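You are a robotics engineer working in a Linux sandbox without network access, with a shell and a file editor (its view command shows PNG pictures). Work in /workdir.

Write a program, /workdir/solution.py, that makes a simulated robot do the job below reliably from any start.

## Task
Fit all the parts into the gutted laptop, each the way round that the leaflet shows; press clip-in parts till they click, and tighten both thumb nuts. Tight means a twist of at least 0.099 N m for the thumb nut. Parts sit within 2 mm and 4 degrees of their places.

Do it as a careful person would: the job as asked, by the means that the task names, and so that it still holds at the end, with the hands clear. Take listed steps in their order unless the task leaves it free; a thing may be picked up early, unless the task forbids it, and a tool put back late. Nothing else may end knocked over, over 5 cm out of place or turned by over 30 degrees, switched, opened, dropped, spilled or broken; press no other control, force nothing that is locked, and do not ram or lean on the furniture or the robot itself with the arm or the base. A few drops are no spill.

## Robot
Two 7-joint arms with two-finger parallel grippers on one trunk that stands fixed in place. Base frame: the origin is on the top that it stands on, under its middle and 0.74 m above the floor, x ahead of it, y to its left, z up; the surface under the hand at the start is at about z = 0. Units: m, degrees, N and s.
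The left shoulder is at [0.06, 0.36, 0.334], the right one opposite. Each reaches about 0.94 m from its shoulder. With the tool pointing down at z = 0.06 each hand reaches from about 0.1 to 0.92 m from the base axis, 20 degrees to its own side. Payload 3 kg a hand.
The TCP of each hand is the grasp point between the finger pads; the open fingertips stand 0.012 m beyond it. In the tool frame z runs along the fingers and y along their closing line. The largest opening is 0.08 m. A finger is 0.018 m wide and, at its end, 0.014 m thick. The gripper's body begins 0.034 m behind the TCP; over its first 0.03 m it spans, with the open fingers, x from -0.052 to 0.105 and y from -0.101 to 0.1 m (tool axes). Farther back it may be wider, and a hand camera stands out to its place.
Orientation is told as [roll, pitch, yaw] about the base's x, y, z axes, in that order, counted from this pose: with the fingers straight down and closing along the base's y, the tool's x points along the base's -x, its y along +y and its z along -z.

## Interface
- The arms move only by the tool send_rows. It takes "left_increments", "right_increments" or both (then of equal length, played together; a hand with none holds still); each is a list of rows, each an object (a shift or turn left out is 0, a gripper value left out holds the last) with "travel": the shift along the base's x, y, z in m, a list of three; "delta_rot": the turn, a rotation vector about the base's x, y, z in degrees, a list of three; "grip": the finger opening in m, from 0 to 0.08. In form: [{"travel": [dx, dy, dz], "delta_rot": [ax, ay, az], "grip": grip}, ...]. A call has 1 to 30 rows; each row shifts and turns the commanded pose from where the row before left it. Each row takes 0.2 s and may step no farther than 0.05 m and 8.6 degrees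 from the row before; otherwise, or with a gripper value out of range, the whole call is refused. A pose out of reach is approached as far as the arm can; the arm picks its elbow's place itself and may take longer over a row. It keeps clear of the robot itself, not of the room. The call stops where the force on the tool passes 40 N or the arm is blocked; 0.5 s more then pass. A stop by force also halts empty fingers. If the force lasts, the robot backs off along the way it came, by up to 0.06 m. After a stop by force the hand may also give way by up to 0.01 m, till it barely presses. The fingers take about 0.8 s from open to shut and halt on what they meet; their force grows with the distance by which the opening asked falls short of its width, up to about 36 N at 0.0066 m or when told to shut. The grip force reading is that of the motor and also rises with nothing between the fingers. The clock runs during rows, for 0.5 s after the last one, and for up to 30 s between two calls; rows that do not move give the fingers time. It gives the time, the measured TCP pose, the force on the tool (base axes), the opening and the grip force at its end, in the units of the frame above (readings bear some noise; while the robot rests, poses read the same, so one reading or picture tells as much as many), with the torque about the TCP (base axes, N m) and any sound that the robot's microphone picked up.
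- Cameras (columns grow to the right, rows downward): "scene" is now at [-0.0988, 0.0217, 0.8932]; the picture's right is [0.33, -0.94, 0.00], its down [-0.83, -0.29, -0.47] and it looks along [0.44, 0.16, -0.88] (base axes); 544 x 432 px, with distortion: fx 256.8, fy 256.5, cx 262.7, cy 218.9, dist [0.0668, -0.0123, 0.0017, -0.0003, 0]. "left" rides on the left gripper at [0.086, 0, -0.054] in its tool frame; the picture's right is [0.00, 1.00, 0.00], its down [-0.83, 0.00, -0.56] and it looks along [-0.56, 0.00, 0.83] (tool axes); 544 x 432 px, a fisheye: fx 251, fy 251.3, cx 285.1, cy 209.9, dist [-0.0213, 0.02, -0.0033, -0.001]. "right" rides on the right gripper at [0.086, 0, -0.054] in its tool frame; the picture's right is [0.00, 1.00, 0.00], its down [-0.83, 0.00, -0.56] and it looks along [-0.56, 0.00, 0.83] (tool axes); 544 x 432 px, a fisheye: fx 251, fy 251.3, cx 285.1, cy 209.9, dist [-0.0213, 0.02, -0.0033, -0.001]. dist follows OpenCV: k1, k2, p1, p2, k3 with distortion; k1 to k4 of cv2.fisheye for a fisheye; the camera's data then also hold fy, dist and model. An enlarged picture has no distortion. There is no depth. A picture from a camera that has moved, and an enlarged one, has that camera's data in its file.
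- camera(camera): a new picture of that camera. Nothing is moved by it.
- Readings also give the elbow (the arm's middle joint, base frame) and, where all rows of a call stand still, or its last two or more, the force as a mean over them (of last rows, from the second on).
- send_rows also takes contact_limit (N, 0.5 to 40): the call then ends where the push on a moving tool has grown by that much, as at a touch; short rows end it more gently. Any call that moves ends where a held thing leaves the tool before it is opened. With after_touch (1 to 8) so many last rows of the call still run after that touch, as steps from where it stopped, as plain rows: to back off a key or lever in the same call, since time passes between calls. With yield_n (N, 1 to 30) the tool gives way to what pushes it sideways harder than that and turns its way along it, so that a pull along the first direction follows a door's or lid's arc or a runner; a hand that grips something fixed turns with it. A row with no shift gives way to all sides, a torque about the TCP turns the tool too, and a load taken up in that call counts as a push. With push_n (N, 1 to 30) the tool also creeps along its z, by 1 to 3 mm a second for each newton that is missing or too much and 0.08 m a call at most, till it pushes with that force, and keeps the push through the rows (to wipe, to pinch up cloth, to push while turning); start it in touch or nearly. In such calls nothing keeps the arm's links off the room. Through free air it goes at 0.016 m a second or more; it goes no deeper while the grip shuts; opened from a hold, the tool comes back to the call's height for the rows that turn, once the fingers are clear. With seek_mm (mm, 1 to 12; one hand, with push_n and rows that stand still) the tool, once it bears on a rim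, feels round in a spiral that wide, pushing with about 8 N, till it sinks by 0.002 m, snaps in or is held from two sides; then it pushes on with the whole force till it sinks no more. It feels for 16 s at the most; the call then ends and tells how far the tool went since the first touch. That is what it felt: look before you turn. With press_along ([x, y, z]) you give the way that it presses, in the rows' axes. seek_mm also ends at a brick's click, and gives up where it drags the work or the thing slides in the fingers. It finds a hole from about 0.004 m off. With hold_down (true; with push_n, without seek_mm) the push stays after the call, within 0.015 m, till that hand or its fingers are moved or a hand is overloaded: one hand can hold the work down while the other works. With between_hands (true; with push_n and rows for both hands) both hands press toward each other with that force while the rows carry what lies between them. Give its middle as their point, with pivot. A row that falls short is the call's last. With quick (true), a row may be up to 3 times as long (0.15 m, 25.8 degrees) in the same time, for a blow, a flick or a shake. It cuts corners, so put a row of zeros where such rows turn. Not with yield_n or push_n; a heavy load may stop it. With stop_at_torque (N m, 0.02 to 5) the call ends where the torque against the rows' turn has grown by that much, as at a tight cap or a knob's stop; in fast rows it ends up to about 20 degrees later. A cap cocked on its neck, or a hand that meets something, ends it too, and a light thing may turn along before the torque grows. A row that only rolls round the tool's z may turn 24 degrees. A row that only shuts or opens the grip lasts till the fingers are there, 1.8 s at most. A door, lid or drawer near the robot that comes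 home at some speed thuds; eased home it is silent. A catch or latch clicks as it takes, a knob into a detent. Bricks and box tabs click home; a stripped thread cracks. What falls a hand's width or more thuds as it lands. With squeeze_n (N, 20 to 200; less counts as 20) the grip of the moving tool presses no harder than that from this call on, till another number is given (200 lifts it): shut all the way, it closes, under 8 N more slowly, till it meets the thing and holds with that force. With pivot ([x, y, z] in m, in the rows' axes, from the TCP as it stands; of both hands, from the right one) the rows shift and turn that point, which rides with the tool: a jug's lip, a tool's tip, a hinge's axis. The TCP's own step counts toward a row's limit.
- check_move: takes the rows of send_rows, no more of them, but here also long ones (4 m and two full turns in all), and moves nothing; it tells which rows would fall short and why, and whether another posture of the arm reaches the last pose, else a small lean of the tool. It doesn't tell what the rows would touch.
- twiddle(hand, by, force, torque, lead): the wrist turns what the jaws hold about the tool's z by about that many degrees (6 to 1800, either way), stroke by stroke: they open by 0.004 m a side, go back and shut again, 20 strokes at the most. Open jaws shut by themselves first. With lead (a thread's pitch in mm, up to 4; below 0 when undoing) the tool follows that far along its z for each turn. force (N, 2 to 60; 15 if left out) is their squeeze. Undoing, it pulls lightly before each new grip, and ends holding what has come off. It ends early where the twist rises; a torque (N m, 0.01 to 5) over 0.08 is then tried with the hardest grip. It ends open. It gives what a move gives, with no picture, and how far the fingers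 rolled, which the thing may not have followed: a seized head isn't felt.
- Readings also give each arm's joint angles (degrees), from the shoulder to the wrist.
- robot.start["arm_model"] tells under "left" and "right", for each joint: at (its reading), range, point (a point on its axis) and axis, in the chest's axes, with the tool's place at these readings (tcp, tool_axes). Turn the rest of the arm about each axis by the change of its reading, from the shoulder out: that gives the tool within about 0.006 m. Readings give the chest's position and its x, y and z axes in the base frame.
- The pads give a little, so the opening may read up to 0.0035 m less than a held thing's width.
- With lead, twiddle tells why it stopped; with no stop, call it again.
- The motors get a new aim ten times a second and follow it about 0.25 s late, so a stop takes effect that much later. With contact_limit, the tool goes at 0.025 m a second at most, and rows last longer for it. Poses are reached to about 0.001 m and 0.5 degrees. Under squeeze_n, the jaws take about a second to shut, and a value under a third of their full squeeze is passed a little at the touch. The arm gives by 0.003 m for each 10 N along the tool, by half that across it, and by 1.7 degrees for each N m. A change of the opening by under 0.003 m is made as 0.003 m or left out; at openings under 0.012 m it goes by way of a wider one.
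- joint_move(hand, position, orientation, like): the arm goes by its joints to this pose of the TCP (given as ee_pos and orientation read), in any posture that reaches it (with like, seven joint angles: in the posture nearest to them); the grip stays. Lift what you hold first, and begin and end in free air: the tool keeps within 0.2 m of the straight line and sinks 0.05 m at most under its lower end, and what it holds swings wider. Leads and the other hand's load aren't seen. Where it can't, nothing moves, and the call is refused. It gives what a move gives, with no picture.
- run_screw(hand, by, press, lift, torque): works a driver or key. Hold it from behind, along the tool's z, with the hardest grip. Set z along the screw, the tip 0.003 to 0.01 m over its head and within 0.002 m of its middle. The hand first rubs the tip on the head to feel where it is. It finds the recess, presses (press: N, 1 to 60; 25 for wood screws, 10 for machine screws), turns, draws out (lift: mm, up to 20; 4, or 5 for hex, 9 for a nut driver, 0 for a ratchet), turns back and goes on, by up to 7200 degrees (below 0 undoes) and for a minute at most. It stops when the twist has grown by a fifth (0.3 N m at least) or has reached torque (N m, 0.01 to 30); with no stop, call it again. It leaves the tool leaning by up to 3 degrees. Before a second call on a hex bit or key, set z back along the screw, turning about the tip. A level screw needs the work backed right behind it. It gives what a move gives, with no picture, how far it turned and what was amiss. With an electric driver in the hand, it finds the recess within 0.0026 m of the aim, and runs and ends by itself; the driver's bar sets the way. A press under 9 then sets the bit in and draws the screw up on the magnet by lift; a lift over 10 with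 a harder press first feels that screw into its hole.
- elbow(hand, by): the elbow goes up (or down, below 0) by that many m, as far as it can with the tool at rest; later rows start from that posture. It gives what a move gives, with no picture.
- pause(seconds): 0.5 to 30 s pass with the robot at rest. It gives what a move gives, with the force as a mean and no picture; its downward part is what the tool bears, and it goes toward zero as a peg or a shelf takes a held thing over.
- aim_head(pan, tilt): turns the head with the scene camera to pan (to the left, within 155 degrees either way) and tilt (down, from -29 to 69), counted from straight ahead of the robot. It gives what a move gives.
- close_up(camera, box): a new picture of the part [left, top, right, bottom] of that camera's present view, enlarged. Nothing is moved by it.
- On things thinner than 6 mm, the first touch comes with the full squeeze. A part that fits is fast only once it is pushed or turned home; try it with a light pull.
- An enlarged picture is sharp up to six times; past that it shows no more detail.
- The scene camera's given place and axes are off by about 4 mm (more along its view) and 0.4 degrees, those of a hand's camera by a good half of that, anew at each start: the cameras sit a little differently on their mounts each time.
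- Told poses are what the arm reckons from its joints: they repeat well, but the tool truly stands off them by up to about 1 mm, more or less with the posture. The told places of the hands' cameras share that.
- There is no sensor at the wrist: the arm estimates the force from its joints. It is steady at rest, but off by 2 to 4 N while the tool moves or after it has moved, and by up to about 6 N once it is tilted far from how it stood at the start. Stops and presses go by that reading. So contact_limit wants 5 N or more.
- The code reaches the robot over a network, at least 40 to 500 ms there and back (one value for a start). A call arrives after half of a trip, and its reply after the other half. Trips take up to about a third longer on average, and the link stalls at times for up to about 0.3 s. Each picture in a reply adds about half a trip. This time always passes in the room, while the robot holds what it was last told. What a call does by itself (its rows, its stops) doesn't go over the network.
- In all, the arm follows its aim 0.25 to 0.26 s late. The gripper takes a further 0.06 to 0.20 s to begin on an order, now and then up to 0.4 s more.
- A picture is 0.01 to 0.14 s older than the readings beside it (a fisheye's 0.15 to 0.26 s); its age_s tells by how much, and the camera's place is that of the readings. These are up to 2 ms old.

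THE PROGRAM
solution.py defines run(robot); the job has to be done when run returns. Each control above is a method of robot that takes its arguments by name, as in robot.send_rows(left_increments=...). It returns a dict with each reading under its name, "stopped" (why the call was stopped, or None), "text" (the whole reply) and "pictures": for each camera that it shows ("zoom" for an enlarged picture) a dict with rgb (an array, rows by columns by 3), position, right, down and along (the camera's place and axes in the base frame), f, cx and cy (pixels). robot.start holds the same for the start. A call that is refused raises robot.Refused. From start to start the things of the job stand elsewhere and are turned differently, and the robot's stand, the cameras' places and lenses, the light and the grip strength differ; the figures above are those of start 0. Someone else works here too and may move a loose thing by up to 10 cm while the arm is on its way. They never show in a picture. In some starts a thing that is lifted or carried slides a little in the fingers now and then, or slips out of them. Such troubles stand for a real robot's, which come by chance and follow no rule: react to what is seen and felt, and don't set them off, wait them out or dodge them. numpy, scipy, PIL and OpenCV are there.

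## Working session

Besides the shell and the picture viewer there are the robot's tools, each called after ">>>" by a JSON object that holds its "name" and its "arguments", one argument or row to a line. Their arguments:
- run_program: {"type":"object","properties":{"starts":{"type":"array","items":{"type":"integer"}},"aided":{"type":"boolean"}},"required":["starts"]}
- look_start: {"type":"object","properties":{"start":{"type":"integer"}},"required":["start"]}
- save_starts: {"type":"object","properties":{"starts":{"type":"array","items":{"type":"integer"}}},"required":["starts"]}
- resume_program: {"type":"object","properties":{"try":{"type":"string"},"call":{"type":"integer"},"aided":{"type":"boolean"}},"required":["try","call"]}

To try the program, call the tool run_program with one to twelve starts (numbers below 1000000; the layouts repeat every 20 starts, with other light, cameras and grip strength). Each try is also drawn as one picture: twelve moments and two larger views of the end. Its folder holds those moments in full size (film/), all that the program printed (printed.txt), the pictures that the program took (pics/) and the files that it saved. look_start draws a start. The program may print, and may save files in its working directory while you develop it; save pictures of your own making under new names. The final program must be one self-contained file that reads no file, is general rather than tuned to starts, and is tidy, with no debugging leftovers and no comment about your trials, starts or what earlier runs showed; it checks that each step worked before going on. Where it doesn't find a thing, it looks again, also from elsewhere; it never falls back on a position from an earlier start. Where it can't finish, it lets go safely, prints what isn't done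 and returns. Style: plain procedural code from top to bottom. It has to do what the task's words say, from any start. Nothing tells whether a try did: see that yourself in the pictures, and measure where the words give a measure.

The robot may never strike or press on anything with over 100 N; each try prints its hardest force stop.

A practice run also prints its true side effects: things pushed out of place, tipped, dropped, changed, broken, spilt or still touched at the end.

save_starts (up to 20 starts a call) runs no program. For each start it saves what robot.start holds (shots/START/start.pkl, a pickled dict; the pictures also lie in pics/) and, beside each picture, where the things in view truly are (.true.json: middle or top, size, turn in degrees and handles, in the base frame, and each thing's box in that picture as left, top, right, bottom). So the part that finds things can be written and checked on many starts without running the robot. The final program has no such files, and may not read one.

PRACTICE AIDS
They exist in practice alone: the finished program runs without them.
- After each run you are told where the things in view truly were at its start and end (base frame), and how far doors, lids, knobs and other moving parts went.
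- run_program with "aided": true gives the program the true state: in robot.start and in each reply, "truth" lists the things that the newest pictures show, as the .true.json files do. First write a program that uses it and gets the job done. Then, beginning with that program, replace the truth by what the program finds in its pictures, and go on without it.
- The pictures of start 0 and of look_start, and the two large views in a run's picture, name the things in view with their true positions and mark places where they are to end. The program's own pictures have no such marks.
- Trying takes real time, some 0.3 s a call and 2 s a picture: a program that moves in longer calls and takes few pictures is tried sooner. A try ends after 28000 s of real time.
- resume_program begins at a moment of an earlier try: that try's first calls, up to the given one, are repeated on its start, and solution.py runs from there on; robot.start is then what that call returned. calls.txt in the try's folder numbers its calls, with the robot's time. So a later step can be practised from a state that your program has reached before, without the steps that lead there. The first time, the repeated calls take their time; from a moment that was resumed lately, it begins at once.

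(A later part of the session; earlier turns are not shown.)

View /workdir/pics/a.png

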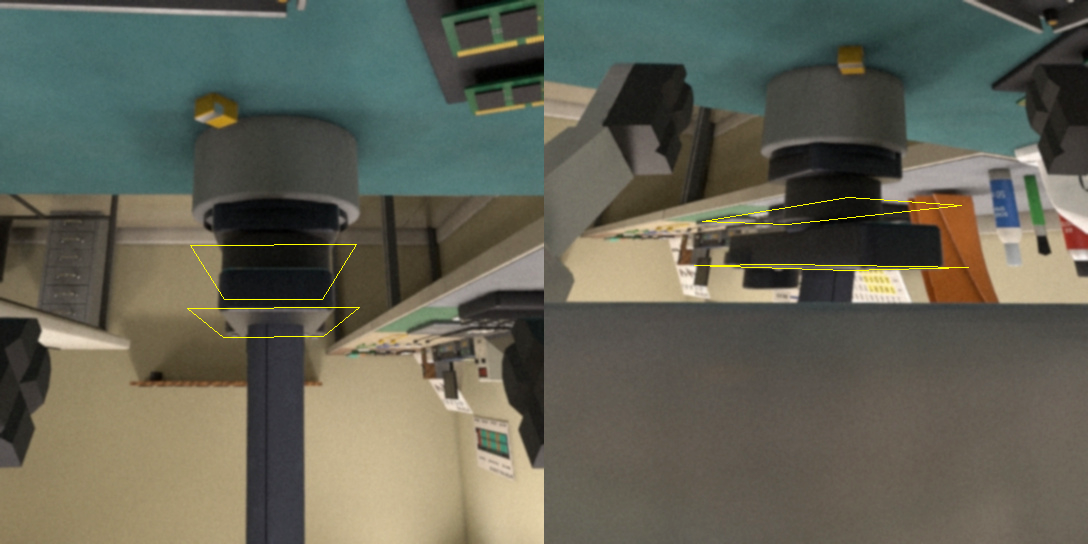

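```bash
cd /workdir; ls; cat build.sh; wc -l src/*; cat src/10_base.py src/20_models.py
```

```text
build.sh
dev
lg.sh
mont.py
pics
runs
shots
sm.sh
solution.py
src
start0
cat /workdir/src/[0-9]*.py > /workdir/dev/main.py
   78 src/10_base.py
  156 src/20_models.py
  306 src/30_arms.py
  116 src/40_pictures.py
  167 src/50_finding.py
  176 src/60_locating.py
  190 src/70_handling.py
   17 src/90_run.py
 1206 total
"""Refit the gutted laptop: find each part with the hand cameras, set it in its place, press it home, tighten the nuts.

A pose is a 4 x 4 matrix in metres. A model is a list of upright prisms, written in millimetres in the thing's own
frame. The laptop's frame has x to the right and y toward the hinges; each part has the same axes once it is fitted.
"""
import heapq
import itertools

import cv2
import numpy as np
from numpy.linalg import inv, norm
from scipy.optimize import least_squares
from scipy.spatial.transform import Rotation

MM = 0.001
DEGREE = np.pi / 180
HANDS = ("left", "right")


class Trouble(Exception):
    """A step did not work as it should."""


# ---------------------------------------------------------------- poses

def frame(position=(0, 0, 0), axes=np.eye(3)):
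    pose = np.eye(4)
    pose[:3, :3], pose[:3, 3] = axes, position
    return pose


def turn(x=0.0, y=0.0, z=0.0):
    return Rotation.from_euler("xyz", [x, y, z], degrees=True).as_matrix()


def flat(x, y, z, yaw=0.0):
    return frame((x, y, z), turn(z=yaw))


def upright(x, y, z, yaw, lean=0.0):
    """The tool with its fingers down, leaning about its closing line."""
    return frame((x, y, z), turn(y=lean + 180, z=yaw))


def raised(pose, by):
    return frame((0, 0, by)) @ pose


def at_height(pose, height):
    return raised(pose, height - pose[2, 3])


def nudge(step):
    return frame(step[:3], Rotation.from_rotvec(step[3:]).as_matrix())


def difference(pose):
    return np.r_[pose[:3, 3], Rotation.from_matrix(pose[:3, :3]).as_rotvec()]


def carry(pose, points):
    return np.asarray(points) @ pose[:3, :3].T + pose[:3, 3]


def heading(pose):
    """The yaw of a thing or of the tool, in degrees."""
    return np.degrees(np.arctan2(-pose[0, 1], pose[1, 1]))


def apart(a, b):
    return norm(a[:2, 3] - b[:2, 3])


def doubt(across, up, tilt, yaw):
    """The covariance of a pose, from millimetres and degrees."""
    return np.diag(np.r_[across * MM, across * MM, up * MM, tilt * DEGREE, tilt * DEGREE, yaw * DEGREE] ** 2)


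# ---------------------------------------------------------------- what the things look like

TABLE, PINK, FLOOR, HOLE = (70, 115, 115), (220, 150, 165), (94, 101, 104), (45, 50, 50)
DARK, GREY, SILVER, STEEL, WHITE = (58, 63, 63), (118, 127, 130), (160, 171, 174), (195, 208, 208), (212, 226, 224)
GREEN, BLUE, RED = (62, 118, 88), (62, 90, 128), (145, 72, 66)
YELLOW, GOLD, COPPER, BEIGE = (228, 200, 88), (195, 178, 90), (177, 114, 70), (215, 214, 180)


def prism(rim, low, high, colour, sharp=True):
    """The rim runs anticlockwise. Only sharp prisms have edges to measure by; the others just hide things."""
    return {"rim": np.array(rim, float) * MM, "low": low * MM, "high": high * MM, "colour": colour, "sharp": sharp}


def block(x, y, wide, deep, low, high, colour, corner=0.0, sharp=True):
    rim = []
    for k, (sx, sy) in enumerate(((1, 1), (-1, 1), (-1, -1), (1, -1))):
        for a in np.radians(90 * k + np.linspace(0, 90, 4 if corner else 1)):
            rim.append((x + sx * (wide / 2 - corner) + corner * np.cos(a),
                        y + sy * (deep / 2 - corner) + corner * np.sin(a)))
    return prism(rim, low, high, colour, sharp)


def patch(left, right, front, back, level, colour):
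    return block((left + right) / 2, (front + back) / 2, right - left, back - front, level, level, colour)


def disc(x, y, wide, low, high, colour, deep=None, sharp=True):
    a = np.linspace(0, 2 * np.pi, 20, endpoint=False)
    return prism(np.c_[x + wide / 2 * np.cos(a), y + (deep or wide) / 2 * np.sin(a)], low, high, colour, sharp)


def pipe_side(offset):
    a = np.radians(np.linspace(0, 90, 7))
    first = np.c_[-31 - (15 + offset) * np.sin(a), 15 - (15 + offset) * np.cos(a)]
    second = np.c_[-61 + (15 - offset) * np.cos(a), 31 + (15 - offset) * np.sin(a)]
    return np.vstack([(14, -offset), first, second, (-116, 46 - offset)])


BOARD_POSTS = ((-66, -14), (-66, 82), (130, -14), (130, 82), (32, 34))
PINS = [(-66, 82, 18.5), (130, -14, 18.5), (-140, -6, 16.8), (-112, -6, 16.8), (-146, 31, 16.5), (-100, 77, 16.5),
        *((x, y, 16.5) for x in (-148, 148) for y in (-51, -89))]
BOSSES = [(x, y) for x in (-162, 0, 162) for y in (-106, 106)]
WALLS = ((0, -113.7, 328, 2.5), (-168.7, -65, 2.5, 88), (-168.7, 60, 2.5, 98), (168.7, -24, 2.5, 170),
         (168.7, 97, 2.5, 24), (0, 113.7, 55, 2.5), (-125, 113.7, 78, 2.5), (125, 113.7, 78, 2.5))
CARD_SOCKETS = ((38, 26, 65.5), (38, -24, 65.5), (89, 28, 19.9))
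CHIPS = ((-96.5, 23.5, 7.4), (-96.5, 11.5, 7.4), (-96.5, -0.5, 7.4), (-28.9, 34.9, 14.7), (-13.5, 36.4, 9.6),
         (-38, -16, 8.5), (23.5, 0.4, 7.5), (53.8, 0.4, 7.7), (84, 0, 8.75))
MODELS = {
    "leaflet": [
        patch(-200, 200, 1, 9, 0, WHITE), patch(-215, 215, -12, -3, 0, TABLE), patch(208, 225, -3, 6, 0, TABLE)],
    "laptop": [
        block(0, 0, 339.5, 229.5, 0, 10, FLOOR, sharp=False),
        *(disc(x, y, 8.1, 13, 13, GOLD) for x, y in BOARD_POSTS),
        *(disc(x, -6, 7.3, 11.9, 11.9, GOLD) for x in (-140, -112)),
        *(disc(x, y, 3.6, 10, top - 2, FLOOR, sharp=False) for x, y, top in PINS),
        *(disc(x, y, 1.9, top, top, WHITE) for x, y, top in PINS),
        *(disc(x, y, 6, 10, 16.2, DARK, sharp=False) for x, y in BOSSES),
        *(disc(x, y, 3.2, 16.3, 16.3, GOLD) for x, y in BOSSES),
        *(block(x, 105, 40, 12, 10, 16.8, STEEL, sharp=False) for x in (-57, 57)),
        *(block(x, 105, 36.6, 8.5, 18, 18, WHITE) for x in (-57, 57)),
        *(block(*wall, 10, 17.6, FLOOR, sharp=False) for wall in WALLS),
        *(block(*wall, 17.7, 17.7, STEEL) for wall in WALLS)],
    "main board": [
        block(0, 0, 208.15, 108.15, 0, 1.6, BLUE, 2), block(-19, 0, 21.7, 29.7, 1.6, 10.6, STEEL, 0.7),
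        disc(-98, 48, 4.5, 1.61, 1.61, HOLE), disc(98, -48, 4.5, 1.61, 1.61, HOLE),
        block(-68, 16, 34, 34, 1.6, 4.9, BEIGE),
        *(disc(-68, y, 9.3, 1.6, 7.55, GOLD) for y in (46, -14)),
        *(disc(-68, y, 5, 7.55, 14.5, STEEL, sharp=False) for y in (46, -14)),
        *(disc(-68, y, 3, 17, 17, WHITE) for y in (46, -14)),
        *(block(x, y, wide, 23.6, 1.6, 4.9, DARK) for x, y, wide in CARD_SOCKETS),
        *(block(x, y - 10.7, wide, 2.2, 4.95, 4.95, GOLD) for x, y, wide in CARD_SOCKETS),
        block(-56, -40, 77.5, 15.9, 1.6, 4.9, DARK), block(-93.65, -40, 2.2, 15.9, 4.95, 4.95, GOLD),
        disc(89, -22, 16, 1.6, 4.9, DARK), disc(89, -22, 8.1, 4.95, 4.95, GOLD),
        block(27, 50.5, 34.2, 5.2, 1.6, 2.9, WHITE),
        *(block(x, -50.6, 14.2, 5.2, 1.6, 2.9, WHITE) for x in (11, 37, 67)),
        *(block(x, y, wide, wide, 1.8, 1.8, DARK) for x, y, wide in CHIPS)],
    "processor": [
        block(0, 0, 37.7, 37.7, 0, 1.6, GREEN), block(0, 0, 18.1, 11.9, 1.6, 2.5, GREY),
        prism([(-18.1, -18.1), (-10, -18.1), (-18.1, -10)], 1.65, 1.65, YELLOW)],
    "solid state stick": [
        block(0, 0, 80.3, 22.1, 0, 1.65, DARK), block(9.1, 0, 47.6, 17.5, 1.65, 3.45, DARK, sharp=False),
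        patch(-14, 32.2, -8.06, 8.06, 3.5, WHITE), patch(-40.1, -36, -10.2, 10.2, 1.66, GOLD)],
    "wifi card": [
        block(0, 0, 22.15, 30.2, 0, 1.68, RED, 1), block(0, 0, 18, 18, 1.68, 3.45, GREY, sharp=False),
        block(0, 0, 17.1, 17.1, 3.5, 3.5, WHITE), *(disc(x, 12, 2.7, 2.9, 2.9, GOLD) for x in (-5, 5)),
        patch(-9.06, -3.75, -14.9, -11.35, 1.69, GOLD), patch(-1.35, 9.5, -14.9, -11.35, 1.69, GOLD)],
    "ram module": [
        block(0, 0, 67.9, 30.2, 0, 1.64, GREEN, 1),
        *(block(16.07 * k, 2, 12.1, 18.1, 1.64, 3.27, DARK) for k in (-1.5, -0.5, 0.5, 1.5)),
        patch(-32.3, -10.2, -14.9, -11.35, 1.65, GOLD), patch(-6.8, 31.7, -14.9, -11.35, 1.65, GOLD)],
    "coin cell": [disc(0, 0, 20.1, 0, 2.85, STEEL)],
    "cooling fan": [
        block(0, 0, 56.2, 56.2, 0, 9.85, DARK, 3), block(0, 0, 55.8, 55.8, 9.9, 9.9, STEEL, 3),
        disc(0, 0, 38.1, 9.91, 9.91, DARK), disc(0, 0, 15.1, 9.92, 9.92, STEEL),
        prism([(0, 27.2), (-6.75, 20.1), (6.75, 20.1)], 9.92, 9.92, RED),
        *(disc(s, s, 4.5, 9.91, 9.91, HOLE) for s in (-23, 23))],
    "port board": [
        block(0, 0, 62.25, 28.15, 0, 1.56, GREEN, 2), block(-23.5, 0, 16.5, 14.5, 1.56, 9.3, STEEL),
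        block(10.55, 0, 8.9, 18, 1.56, 7.8, WHITE), *(disc(x, 0, 4.4, 1.57, 1.57, HOLE) for x in (-3, 25))],
    "heat sink": [
        block(0, 0, 30, 76, 10.7, 13.7, GREY, 4), *(disc(0, y, 5.9, 13.71, 13.71, HOLE) for y in (-30, 30)),
        block(-86.8, 46.2, 57.8, 16.2, 0, 13.3, COPPER),
        prism(np.vstack([pipe_side(-5), pipe_side(5)[::-1]]), 13.8, 15.5, COPPER)],
    "thumb nut": [
        disc(0, 0, 15, 9, 9, GOLD), disc(0, 0, 16.2, 0, 8.3, HOLE, sharp=False), disc(0, 0, 5.9, 9.01, 9.01, HOLE)],
    "hinge cover": [block(0, 0, 43.8, 15.65, 0, 10.2, GREY, 0.6)],
    "charging jack": [block(0, 0, 17.9, 13.8, 0, 10.7, YELLOW, 1), patch(-8.06, -1.94, -7.17, 7.17, 11.3, STEEL)],
    "hard disk": [
        block(0, 0, 78.1, 53.6, 0, 8.3, SILVER), patch(-21.75, 34.25, -21, 21, 8.9, WHITE),
        patch(-39, -32.7, -18, 18, 8.9, DARK)],
    "battery": [
        block(0, 0, 160, 55.6, 0, 8.4, DARK), patch(-64.3, 14.2, -22.1, -9, 8.9, WHITE),
        patch(54.1, 72.8, 19.9, 28.2, 8.9, WHITE)],
    "speaker": [
        block(0, 0, 24.1, 50.2, 0, 9, DARK, 3.5), disc(0, 0, 16.15, 9.5, 9.5, STEEL, 25.7),
        *(disc(0, y, 8.45, 9.55, 9.55, BLUE) for y in (-19, 19)),
        *(disc(0, y, 4.3, 9.56, 9.56, HOLE) for y in (-19, 19))],
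}
ALIKE_AFTER = {"coin cell": 30, "thumb nut": 30, "hinge cover": 180, "speaker": 180}
TRAY = 14 * MM
PITCH, TIGHT = 0.8 * MM, 0.125        # the studs' thread, and the twist to tighten to (N m)
CARDS = ("processor", "solid state stick", "wifi card", "ram module", "coin cell")

# The leaflet's steps: each part and where its foot belongs in the laptop.
STEPS = (("main board", 32, 34, 13),
         ("processor", -36, 50, 17.9), ("solid state stick", -24, -6, 17.9), ("wifi card", 121, 62, 17.9),
         ("ram module", 70, 60, 17.9), ("ram module", 70, 10, 17.9), ("coin cell", 121, 12, 17.9),
         ("cooling fan", -123, 54, 10), ("port board", -137, -6, 11.9),
         ("heat sink", -36, 50, 10), ("thumb nut", -36, 80, 23.5), ("thumb nut", -36, 20, 23.5),
         ("hinge cover", -57, 105, 10), ("hinge cover", 57, 105, 10), ("charging jack", 158, 72, 10),
         ("hard disk", 85, -70, 10), ("battery", -44, -70, 10), ("speaker", -148, -70, 10), ("speaker", 148, -70, 10))

# Grips that leave the fingers room in the laptop, the best first: where on the part (x, y), the closing line,
# the width there, the fingertips' height over the part's foot, and how far over its seat the part is let go.
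GRIPS = {"main board": [(-19, 0, "y", 29.7, 7.6, 0)],
         "processor": [(0, 0, "x", 37.7, -1.2, 0)],
         "solid state stick": [(5, 0, "y", 22.1, -1.2, 0)],
         "wifi card": [(0, 0, "x", 22.15, -1.0, 1.2)],
         "ram module": [(0, 0, "y", 30.2, -1.2, 0)],
         "coin cell": [(0, 0, "y", 20.1, 0.3, 2.4)],
         "cooling fan": [(0, 0, "y", 56.2, 4.5, 0), (0, 0, "x", 56.2, 5.5, 0)],
         "port board": [(10.5, 0, "y", 18, 2.5, 0)],
         "heat sink": [(-46, 23, "x", 10, 12, 0)],
         "thumb nut": [(0, 0, "x", 16.2, 4.2, 0)],
         "hinge cover": [(0, 6.5, "x", 43.8, 5.7, 3)],
         "charging jack": [(-2, 0, "y", 13.8, 4.5, 0)],
         "hard disk": [(0, 0, "y", 53.6, 3, 0)],
         "battery": [(0, 0, "y", 55.6, 3, 0)],
         "speaker": [(0, 0, "y", 50.2, 3, 0), (0, 0, "x", 24.1, 4.5, 4.5)]}
# Where a part is pressed home (x, y), and how high it is there.
PRESS = {"main board": (-19, 0, 10.6), "processor": (0, 0, 2.5), "solid state stick": (0, 0, 3.5),
         "wifi card": (0, 0, 3.5), "ram module": (0, 0, 3.27), "coin cell": (0, 0, 2.85), "cooling fan": (0, 0, 9.9),
         "port board": (10.5, 0, 7.8), "hinge cover": (0, 0, 10.2), "charging jack": (0, 0, 11.3),
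         "hard disk": (0, 0, 8.9), "battery": (0, 0, 8.4), "speaker": (0, 0, 9.5)}
```

```bash
cd /workdir; cat src/30_arms.py src/40_pictures.py
```

```text
# ---------------------------------------------------------------- the arms and the room about them

now = {}        # the latest readings
arms = {}       # for each hand: its joints, its camera, what it holds
sounds = []     # what was heard in each move
room = {}       # the table's edges, the leaflet's pose, the pictures of the whole table

TIP = 0.0127            # the fingertips beyond the tool's point
CRUISE = 0.07           # the tool's height over all that lies on the table
OVER_ALL = 0.36         # the tool's height over the leaflet, too
PLAIN, FLIPPED = (0, 20, -20), (140, 152, 120)      # how far the wrist swings round the tool; flipped, it gets nearer
SLACK = np.array([0.15 * MM] * 3 + [0.35 * DEGREE] * 2 + [0.25 * DEGREE])       # less than this, the joints stick
HAND_BALLS = np.array([
    *((0, y, -0.066, 0.033) for y in (-0.07, -0.035, 0, 0.035, 0.07)), (0.087, 0, -0.06, 0.024),
    (0.06, 0, -0.08, 0.024), (-0.032, 0, -0.058, 0.022), (0, -0.03, 0, 0.014), (0, 0.03, 0, 0.014),
    (0, 0, -0.12, 0.05), (0.03, 0, -0.125, 0.048), (0, 0, -0.18, 0.052), (0, 0, -0.25, 0.055)])


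def learn_arms(start):
    chest = frame(start["chest position"], np.array(start["chest axes"]).T)
    for hand in HANDS:
        model = start["arm_model"][hand]
        axes = np.array(model["axis"]) @ chest[:3, :3].T
        tool = frame(model["tcp"], Rotation.from_matrix(np.array(model["tool_axes"]).T).as_matrix())
        arms[hand] = {"at": np.array(model["at"]), "range": np.array(model["range"]), "tool": chest @ tool,
                      "points": carry(chest, model["point"]), "axes": axes / norm(axes, axis=1)[:, None],
                      "lens": start["pictures"][hand], "mount": np.eye(4), "level": 0.0,
                      "load": None, "parked": False, "resting": np.array([[*carry(chest, model["point"][1]), 0.1]])}


def other(hand):
    return HANDS[hand == "left"]


def tool_pose(hand):
    return frame(now[hand + "_ee_pos"], turn(*now[hand + "_orientation"]) @ turn(y=180))


def posture(hand):
    return np.array(now[hand + "_joint angles"])


def bearing_of(hand, point):
    x, y = point[:2] - arms[hand]["points"][0, :2]
    return np.degrees(np.arctan2(y, x))


def chain(hand, joints):
    """A point on each joint, each joint's axis, and the tool's pose."""
    arm = arms[hand]
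    turns = Rotation.from_rotvec(arm["axes"] * (joints - arm["at"])[:, None], degrees=True).as_matrix()
    axes, shift, points, ways = np.eye(3), np.zeros(3), np.empty((7, 3)), np.empty((7, 3))
    for k, point in enumerate(arm["points"]):
        points[k], ways[k] = axes @ point + shift, axes @ arm["axes"][k]
        axes = axes @ turns[k]
        shift = points[k] - axes @ point
    return points, ways, frame(shift, axes) @ arm["tool"]


def solve(hand, pose, joints):
    """The joint angles near the given ones that reach the pose, with the last joint left as it is."""
    joints, (low, high) = np.array(joints, float), arms[hand]["range"].T
    for _ in range(20):
        points, ways, tool = chain(hand, joints)
        miss = np.r_[pose[:3, 3] - tool[:3, 3], 0.3 * difference(pose @ inv(tool))[3:]]
        if norm(miss) < 0.3 * MM:
            return joints if (joints > low + 2).all() and (joints < high - 2).all() and joints[3] > 45 else None
        slope = np.c_[np.cross(ways, tool[:3, 3] - points), 0.3 * ways].T[:, :6]
        step = np.degrees(np.linalg.solve(slope.T @ slope + (1e-5 + 0.02 * miss @ miss) * np.eye(6), slope.T @ miss))
        joints[:6] += step * min(1, 25 / np.abs(step).max())
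    return None


def balls(hand, joints):
    """Balls (x, y, z, radius) that cover the arm: the foot and shoulder first, the hand and its load last."""
    (_, shoulder, upper, elbow, wrist, _, _), ways, tool = chain(hand, joints)
    links = [(shoulder * (1, 1, 0.15), 0.085), (shoulder * (1, 1, 0.4), 0.07), (shoulder * (1, 1, 0.65), 0.075),
             *((shoulder + s * ways[1], 0.075) for s in (-0.055, 0.055)), ((shoulder + upper) / 2, 0.07),
             *((elbow + s * ways[3], 0.075) for s in (-0.045, 0.045)), (wrist - 0.3 * ways[4] * mirror(hand), 0.07),
             *((wrist - s * ways[4] * mirror(hand), 0.085) for s in (0.1, 0.2)),
             *((wrist + s * ways[5], 0.062) for s in (-0.06, 0.06))]
    own = HAND_BALLS if arms[hand]["load"] is None else np.vstack([HAND_BALLS, arms[hand]["load"]["balls"]])
    return np.vstack([[(*centre, radius) for centre, radius in links], np.c_[carry(tool, own[:, :3]), own[:, 3]]])


def mirror(hand):
    return np.sign(arms[hand]["axes"][0, 2])


def outside(*gaps):
    """The distance from a body, given the distances from its faces."""
    return norm(np.maximum(gaps, 0), axis=0) + np.minimum(np.max(gaps, axis=0), 0)


def room_gap(points):
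    """How far each point is from the walls, the bench behind, the head's pole and the leaflet."""
    x, y, z = points.T
    gaps = [room["back"] - x, room["left"] - y, y - room["right"], outside(x - room["front"] + 0.14, z - 0.25),
            np.hypot(x, y) - 0.028, outside(np.hypot(x, y) - 0.058, z - 0.05),
            outside(np.abs(x + 0.028) - 0.104, np.abs(y) - 0.038, np.abs(z - 0.093) - 0.014)]
    if "leaflet" in room:
        along, behind, _ = carry(inv(room["leaflet"]), points).T
        gaps.append(outside(np.abs(along) - 0.218, np.maximum(0.485 * z - 0.875 * behind - 0.006, z - 0.28)))
    else:
        gaps.append(outside(0.35 - x, z - 0.3))
    return np.min(gaps, axis=0)


def between(some, others):
    return (norm(some[:, None, :3] - others[:, :3], axis=2) - some[:, None, 3] - others[:, 3]).min()


def clearance(hand, joints, beside):
    """The least gap between the arm and the room, its own foot and shoulder, or the balls beside it."""
    own = balls(hand, joints)
    fold = 175 - joints[3] - 20 * max(0, np.sin(mirror(hand) * joints[4] * DEGREE))
    return min((room_gap(own[5:, :3]) - own[5:, 3]).min(), between(own[11:], own[:5]) - 0.012,
               between(own[5:], beside) - 0.02, 0.005 * fold)


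def postures(hand, pose, swings=PLAIN + FLIPPED, spare=0.0):
    """The postures that reach the pose with room to spare while the other arm rests, the plainest first."""
    x, y, _ = pose[:3, 3] - arms[hand]["points"][0]
    bearing, side, (low, high) = np.degrees(np.arctan2(y, x)), mirror(hand), arms[hand]["range"][6]
    if np.hypot(x, y) > 0.9 or (room_gap(carry(pose, HAND_BALLS[:, :3])) < HAND_BALLS[:, 3]).any():
        return
    for swing in swings:
        roll, out = (side * (bearing - heading(pose) + swing) - low) % 360 + low, swing / 140
        if low + 8 < roll < high - 8 and (swing in PLAIN or np.hypot(x, y) < 0.32):
            joints = solve(hand, pose, [side * (bearing + 10 * out), 10, -15 * side * out, 140 + 18 * abs(out),
                                        -147 * side * out, 30 - 38 * abs(out), roll])
            if joints is not None and clearance(hand, joints, arms[other(hand)]["resting"]) > spare:
                yield joints


def reachable(hand, pose):
    return next(postures(hand, pose), None) is not None


def underside(hand, joints):
    own = balls(hand, joints)[11:]
    return (own[:, 2] - own[:, 3]).min()


def leg(hand, start, end, beside, splits=3):
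    """The postures that lead from one to another without sinking, swinging up or touching, or None."""
    first, middle, last = (chain(hand, joints)[2] for joints in (start, (start + end) / 2, end))
    sag = (first[2, 3] + last[2, 3]) / 2 - middle[2, 3]
    if splits and abs(end[4] - start[4]) < 60 and abs(sag) > (0.008 if min(first[2, 3], last[2, 3]) < 0.15 else 0.015):
        level = solve(hand, raised(middle, sag), (start + end) / 2)
        if level is not None:
            halves = leg(hand, start, level, beside, splits - 1), leg(hand, level, end, beside, splits - 1)
            return halves[0] + halves[1] if all(halves) else None
    least = min(0.0, clearance(hand, start, beside) - MM)
    lowest = min(0.04, underside(hand, start), underside(hand, end)) - 3 * MM
    for share in np.linspace(1, 0, int(np.abs(end - start).max() / 4) + 2)[:-1]:
        joints = start + share * (end - start)
        if underside(hand, joints) < lowest or clearance(hand, joints, beside) < least:
            return None
    return [end]


def route(hand, goal):
    """The shortest way found to a posture: straight, or by way of postures that are drawn in or raised."""
    start, foot = posture(hand), arms[hand]["points"][0]
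    beside = balls(other(hand), posture(other(hand)))
    stops = [(start, 0), (goal, 0)]
    for tool in (chain(hand, start)[2], chain(hand, goal)[2]):
        x, y, _ = tool[:3, 3] - foot
        own = np.degrees(np.arctan2(y, x))
        heights = {max(tool[2, 3], CRUISE), max(tool[2, 3], 0.14), OVER_ALL + 0.03}
        for bearing, height, roll in itertools.product((own, own / 2), heights, (start[6], goal[6])):
            place = foot[:2] + 0.36 * np.array([np.cos(bearing * DEGREE), np.sin(bearing * DEGREE)])
            joints = solve(hand, upright(*place, height, bearing - mirror(hand) * roll),
                           [mirror(hand) * bearing, 10, 0, 140, 0, 30, roll])
            if joints is not None and clearance(hand, joints, beside) > 0:
                stops.append((joints, 20 + 400 * height))
    queue, ways = [(0.0, 0, 0)], {}
    while queue:
        cost, to, since = heapq.heappop(queue)
        way = None if to in ways else leg(hand, stops[since][0], stops[to][0], beside) if to else []
        if way is not None:
            ways[to] = ways.get(since, []) + way
            if to == 1:
                return ways[to]
            for k, (joints, toll) in enumerate(stops):
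                heapq.heappush(queue, (cost + toll + norm(joints - stops[to][0]), k, to))
    return None


# ---------------------------------------------------------------- moves

def send(robot, hand, rows, **options):
    now.update(robot.send_rows(**{hand + "_increments": rows}, **options))
    arms[hand]["parked"] = False
    sounds.append(str(now.pop("heard", "")))
    return now["stopped"]


def rows_to(hand, pose, pace=0.03):
    tool = tool_pose(hand)
    shift, spin = pose[:3, 3] - tool[:3, 3], np.degrees(difference(pose @ inv(tool))[3:])
    count = min(28, int(max(norm(shift) / pace, norm(spin) / 7)) + 1)
    return [{"travel": (shift / count).tolist(), "delta_rot": (spin / count).tolist()}] * count


def glide(robot, hand, pose, pace=0.03):
    """Move the tool in a straight line through free air."""
    for _ in range(3):
        if send(robot, hand, rows_to(hand, pose, pace) + [{}]):
            raise Trouble(f"the {hand} hand was stopped: {now['stopped']}")
        if norm(tool_pose(hand)[:3, 3] - pose[:3, 3]) < 3 * MM:
            return
    raise Trouble(f"the {hand} hand fell short of its aim")


def lower(robot, hand, pose, step=2.5 * MM, steer=True):
    """Lower the tool in small steps, held to the pose's line, till it is there or is held up; give the height left."""
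    asked = tool_pose(hand)[2, 3]
    while True:
        tool = tool_pose(hand)
        left, lag = tool[2, 3] - pose[2, 3], tool[2, 3] - asked
        if left < 0.25 * MM or lag > 2.5 * MM:
            return left
        down = max(min(left, step), 0.5 * MM)
        asked -= down
        miss = steer * np.r_[pose[:2, 3] - tool[:2, 3], 0, difference(pose @ inv(tool))[3:]]
        miss *= 0.8 * (np.abs(miss) > SLACK)
        aim = frame(tool[:3, 3] + miss[:3] - (0, 0, down), nudge(miss)[:3, :3] @ tool[:3, :3])
        if send(robot, hand, rows_to(hand, aim, MM) + [{}]):
            return tool_pose(hand)[2, 3] - pose[2, 3]


def force(hand):
    return np.array(now[hand + "_contact_force"])


def snapped(since):
    return any("snap" in sound or "click" in sound for sound in sounds[since:])


def push(robot, hand, rest, most, since):
    """Bear down bit by bit, easing any load from the side, till something has snapped or the force is reached."""
    start = tool_pose(hand)[2, 3]
    while not snapped(since) and start - tool_pose(hand)[2, 3] < 6 * MM:
        load = force(hand) - rest
        step = np.r_[0.07 * MM * load[:2], -np.clip((most - load[2]) * 0.3, 0.5, 1.6) * MM]
        if load[2] > most or send(robot, hand, [{"travel": (step / 2).tolist()}] * 2 + [{}] * 2):
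            break
    level, load = tool_pose(hand)[2, 3], force(hand)[2] - rest[2]
    send(robot, hand, [{"travel": [0, 0, 0.1 * MM * max(load, 0) + MM]}] * 3)
    return level


def grip(robot, hand, opening):
    send(robot, hand, [{"grip": float(np.clip(opening, 0, 0.08))}, {}])
    return now[hand + "_finger_gap"]


def swing(robot, hand, joints, pose=None, splits=3):
    """Go to a posture by the joints, in shorter steps where the robot refuses the whole; tell whether it went."""
    pose = chain(hand, joints)[2] if pose is None else pose
    angles = Rotation.from_matrix(pose[:3, :3] @ turn(y=180)).as_euler("xyz", degrees=True)
    try:
        now.update(robot.joint_move(hand=hand, position=pose[:3, 3].tolist(), orientation=angles.tolist(),
                                    like=joints.tolist()))
    except robot.Refused:
        return splits > 0 and swing(robot, hand, (posture(hand) + joints) / 2, None, splits - 1) \
            and swing(robot, hand, joints, pose, splits - 1)
    arms[hand]["parked"] = False
    if now["stopped"]:
        raise Trouble(f"the {hand} arm was stopped: {now['stopped']}")
    return True


def travel(robot, hand, poses):
    """Go to the first of these poses to which there is a clear way."""
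    if tool_pose(hand)[2, 3] < CRUISE - 5 * MM:
        glide(robot, hand, at_height(tool_pose(hand), CRUISE))
    for swings, pose in itertools.product((PLAIN, FLIPPED), poses):
        for joints in postures(hand, pose, swings):
            way = route(hand, joints)
            if way and all(swing(robot, hand, stop) for stop in way[:-1]) and swing(robot, hand, joints, pose):
                return pose
    raise Trouble(f"the {hand} hand has no clear way to its aim")


def rest_poses(hand):
    """Where the arm is out of the way: drawn in, up and to its own side."""
    x, y, _ = arms[hand]["points"][0]
    poses = [upright(x + 0.33 * np.cos(b * DEGREE), y + 0.33 * np.sin(b * DEGREE), OVER_ALL + 0.04, b)
             for b in np.sign(y) * np.arange(90, -11, -10)]
    return [pose for pose in poses if reachable(hand, pose)]


def park(robot, hand):
    if not arms[hand]["parked"]:
        travel(robot, hand, rest_poses(hand))
        arms[hand].update(parked=True, resting=balls(hand, posture(hand)))


def go(robot, hand, poses):
    park(robot, other(hand))
    return travel(robot, hand, poses)


# ---------------------------------------------------------------- pictures

CAMERA = frame((0.086, 0, -0.054), np.array([(0, 1, 0), (-0.8276, 0, -0.5613), (-0.5613, 0, 0.8276)]).T)


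def project(view, points):
    seen = carry(inv(view["pose"]), points)
    return view["f"] * seen[..., :2] / np.maximum(seen[..., 2:], 0.01) + view["centre"]


def sample(image, pixels, how=cv2.INTER_LINEAR, outside=0):
    pixels = np.asarray(pixels, np.float32).reshape(len(pixels), -1, 2)
    return cv2.remap(image, pixels[..., 0], pixels[..., 1], how, borderValue=outside)


def as_view(picture):
    axes = Rotation.from_matrix(np.array([picture["right"], picture["down"], picture["along"]]).T).as_matrix()
    return {"pose": frame(picture["position"], axes), "f": picture["f"], "rgb": picture["rgb"].astype(np.float32),
            "centre": np.array([picture["cx"], picture["cy"]])}


def is_teal(rgb):
    red, green, blue = np.moveaxis(rgb, -1, 0)
    return (green > 1.15 * red + 2) & (blue > 1.1 * red) & (np.abs(green - blue) < 0.25 * green)


def picture_of(robot, hand, point, reach):
    """An enlarged view of what lies within reach of a point, with the hand's own parts marked as hidden."""
    arm, camera = arms[hand], tool_pose(hand) @ CAMERA
    lens, ray = arm["lens"], carry(inv(camera @ arm["mount"]), point)
    middle = lens["f"] * np.arctan2(norm(ray[:2]), ray[2]) * ray[:2] / (norm(ray[:2]) + 1e-9) + (lens["cx"], lens["cy"])
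    half = np.clip(lens["f"] * np.arctan(reach / norm(ray)), 45, 150)
    middle = np.clip(middle, half, np.array(lens["rgb"].shape[1::-1]) - half)
    box = [int(edge) for edge in (*(middle - half), *(middle + half))]
    view = as_view(robot.close_up(camera=hand, box=box)["pictures"]["zoom"])
    view.update(told=view["pose"], pose=view["pose"] @ arm["mount"], hand=hand, point=np.array(point), maps={},
                rgb=cv2.GaussianBlur(view["rgb"], (0, 0), 0.8))
    view["hidden"] = np.zeros(view["rgb"].shape[:2], np.uint8)
    gap = now[hand + "_finger_gap"] / 2
    finger = [(x, gap + y, z) for x in (-0.011, 0.011) for y, z in ((-MM, TIP), (0.015, TIP), (-MM, -0.04), (0.036, -0.04))]
    body = list(itertools.product((-0.05, 0.035), (-0.11, 0.11), (-0.031, -0.06)))
    for corners in (np.array(finger), np.array(finger) * (1, -1, 1), np.array(body)):
        hide(view, carry(tool_pose(hand), corners))
    return view


def hide(view, corners, margin=1):
    outline = cv2.convexHull(np.clip(project(view, corners), -9999, 9999).astype(np.int32))
    cv2.fillConvexPoly(view["hidden"], outline, 1)
    cv2.polylines(view["hidden"], [outline], True, 1, 2 * margin)


def measure_room(robot):
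    """Find the table's edges, and with them the walls, by the head's camera."""
    x, y = np.meshgrid(np.arange(-0.4, 1.1, 0.004), np.arange(-1.4, 1.6, 0.004))
    table = np.zeros(x.shape, np.uint8)
    for pan, tilt in ((50, 58), (-45, 62), (0, 62)):
        now.update(robot.aim_head(pan=pan, tilt=tilt))
        picture = robot.camera(camera="scene")["pictures"]["scene"]
        view = as_view(picture)
        lens = np.array([[view["f"], 0, picture["cx"]], [0, picture["fy"], picture["cy"]], [0, 0, 1]])
        straight = cv2.undistort(cv2.blur(view["rgb"], (2, 2)), lens, np.array(picture["dist"]))
        table |= sample(np.uint8(is_teal(straight)), project(view, np.dstack([x, y, 0 * x])), cv2.INTER_NEAREST)
    table = cv2.morphologyEx(table, cv2.MORPH_OPEN, np.ones((9, 9), np.uint8))
    across, along = x[0, table.sum(0) > 60], y[table.sum(1) > 25, 0]
    if len(across) < 50 or len(along) < 50:
        raise Trouble("the table is not in sight")
    room.update(front=across.min(), back=across.max(), right=along.min(), left=along.max())


def in_sight(hand, pose, point):
    ray = np.linspace(carry(pose, CAMERA[:3, 3]), point, 12)[:-1]
    feet = np.vstack([balls(h, posture(h))[:3] for h in HANDS])
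    return between(np.c_[ray, 0 * ray[:, 0]], feet) > 0 and ("leaflet" not in room or room_gap(ray).min() > 0)


def overlook(robot, hand, point, height, turned=0):
    """Bring the camera over a point, with the tool at this height and the wrist turned about so much from plain."""
    plain, options = bearing_of(hand, point) + turned, []
    for slant, aside in itertools.product((10, 22, 34, 44), range(-180, 180, 30)):
        ahead = (height - CAMERA[2, 3]) * np.tan(slant * DEGREE) - CAMERA[0, 3]
        place = carry(flat(point[0], point[1], height, plain + aside), (-ahead, 0, 0))
        options.append((5 * slant + abs(aside), upright(*place, plain + aside)))
    return go(robot, hand, [pose for _, pose in sorted(options, key=lambda o: o[0]) if in_sight(hand, pose, point)])


def nearest_hands(point):
    return sorted(HANDS, key=lambda hand: norm(arms[hand]["points"][0, :2] - point[:2]))


def balance(hand):
    """Scale the camera's colours so that the table has its own."""
    table = [view["rgb"][is_teal(view["rgb"])] for view in room["views"] if view["hand"] == hand]
    if not sum(len(pixels) for pixels in table):
        raise Trouble(f"the {hand} camera does not see the table")
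    arms[hand]["gain"] = np.float32(TABLE / np.median(np.vstack(table), axis=0))


def survey(robot, turned=0):
    """Take pictures of the whole table from above."""
    room["views"] = []
    across = np.linspace(room["left"] - 0.17, room["right"] + 0.17, 6)
    spots = [np.array((x, y, 0.0)) for y in across for x in (room["back"] - 0.19, room["front"] + 0.2)]
    feet = np.array([arms[hand]["points"][0, :2] for hand in HANDS])
    for hand in HANDS:
        for spot in spots:
            if nearest_hands(spot)[0] == hand:
                spot[0] += 0.14 * (norm(feet - spot[:2], axis=1).min() < 0.15)
                try:
                    overlook(robot, hand, spot, OVER_ALL, turned)
                    room["views"].append(picture_of(robot, hand, spot, 0.27))
                except Trouble as trouble:
                    print("Part of the table is not seen:", trouble)
        balance(hand)
```

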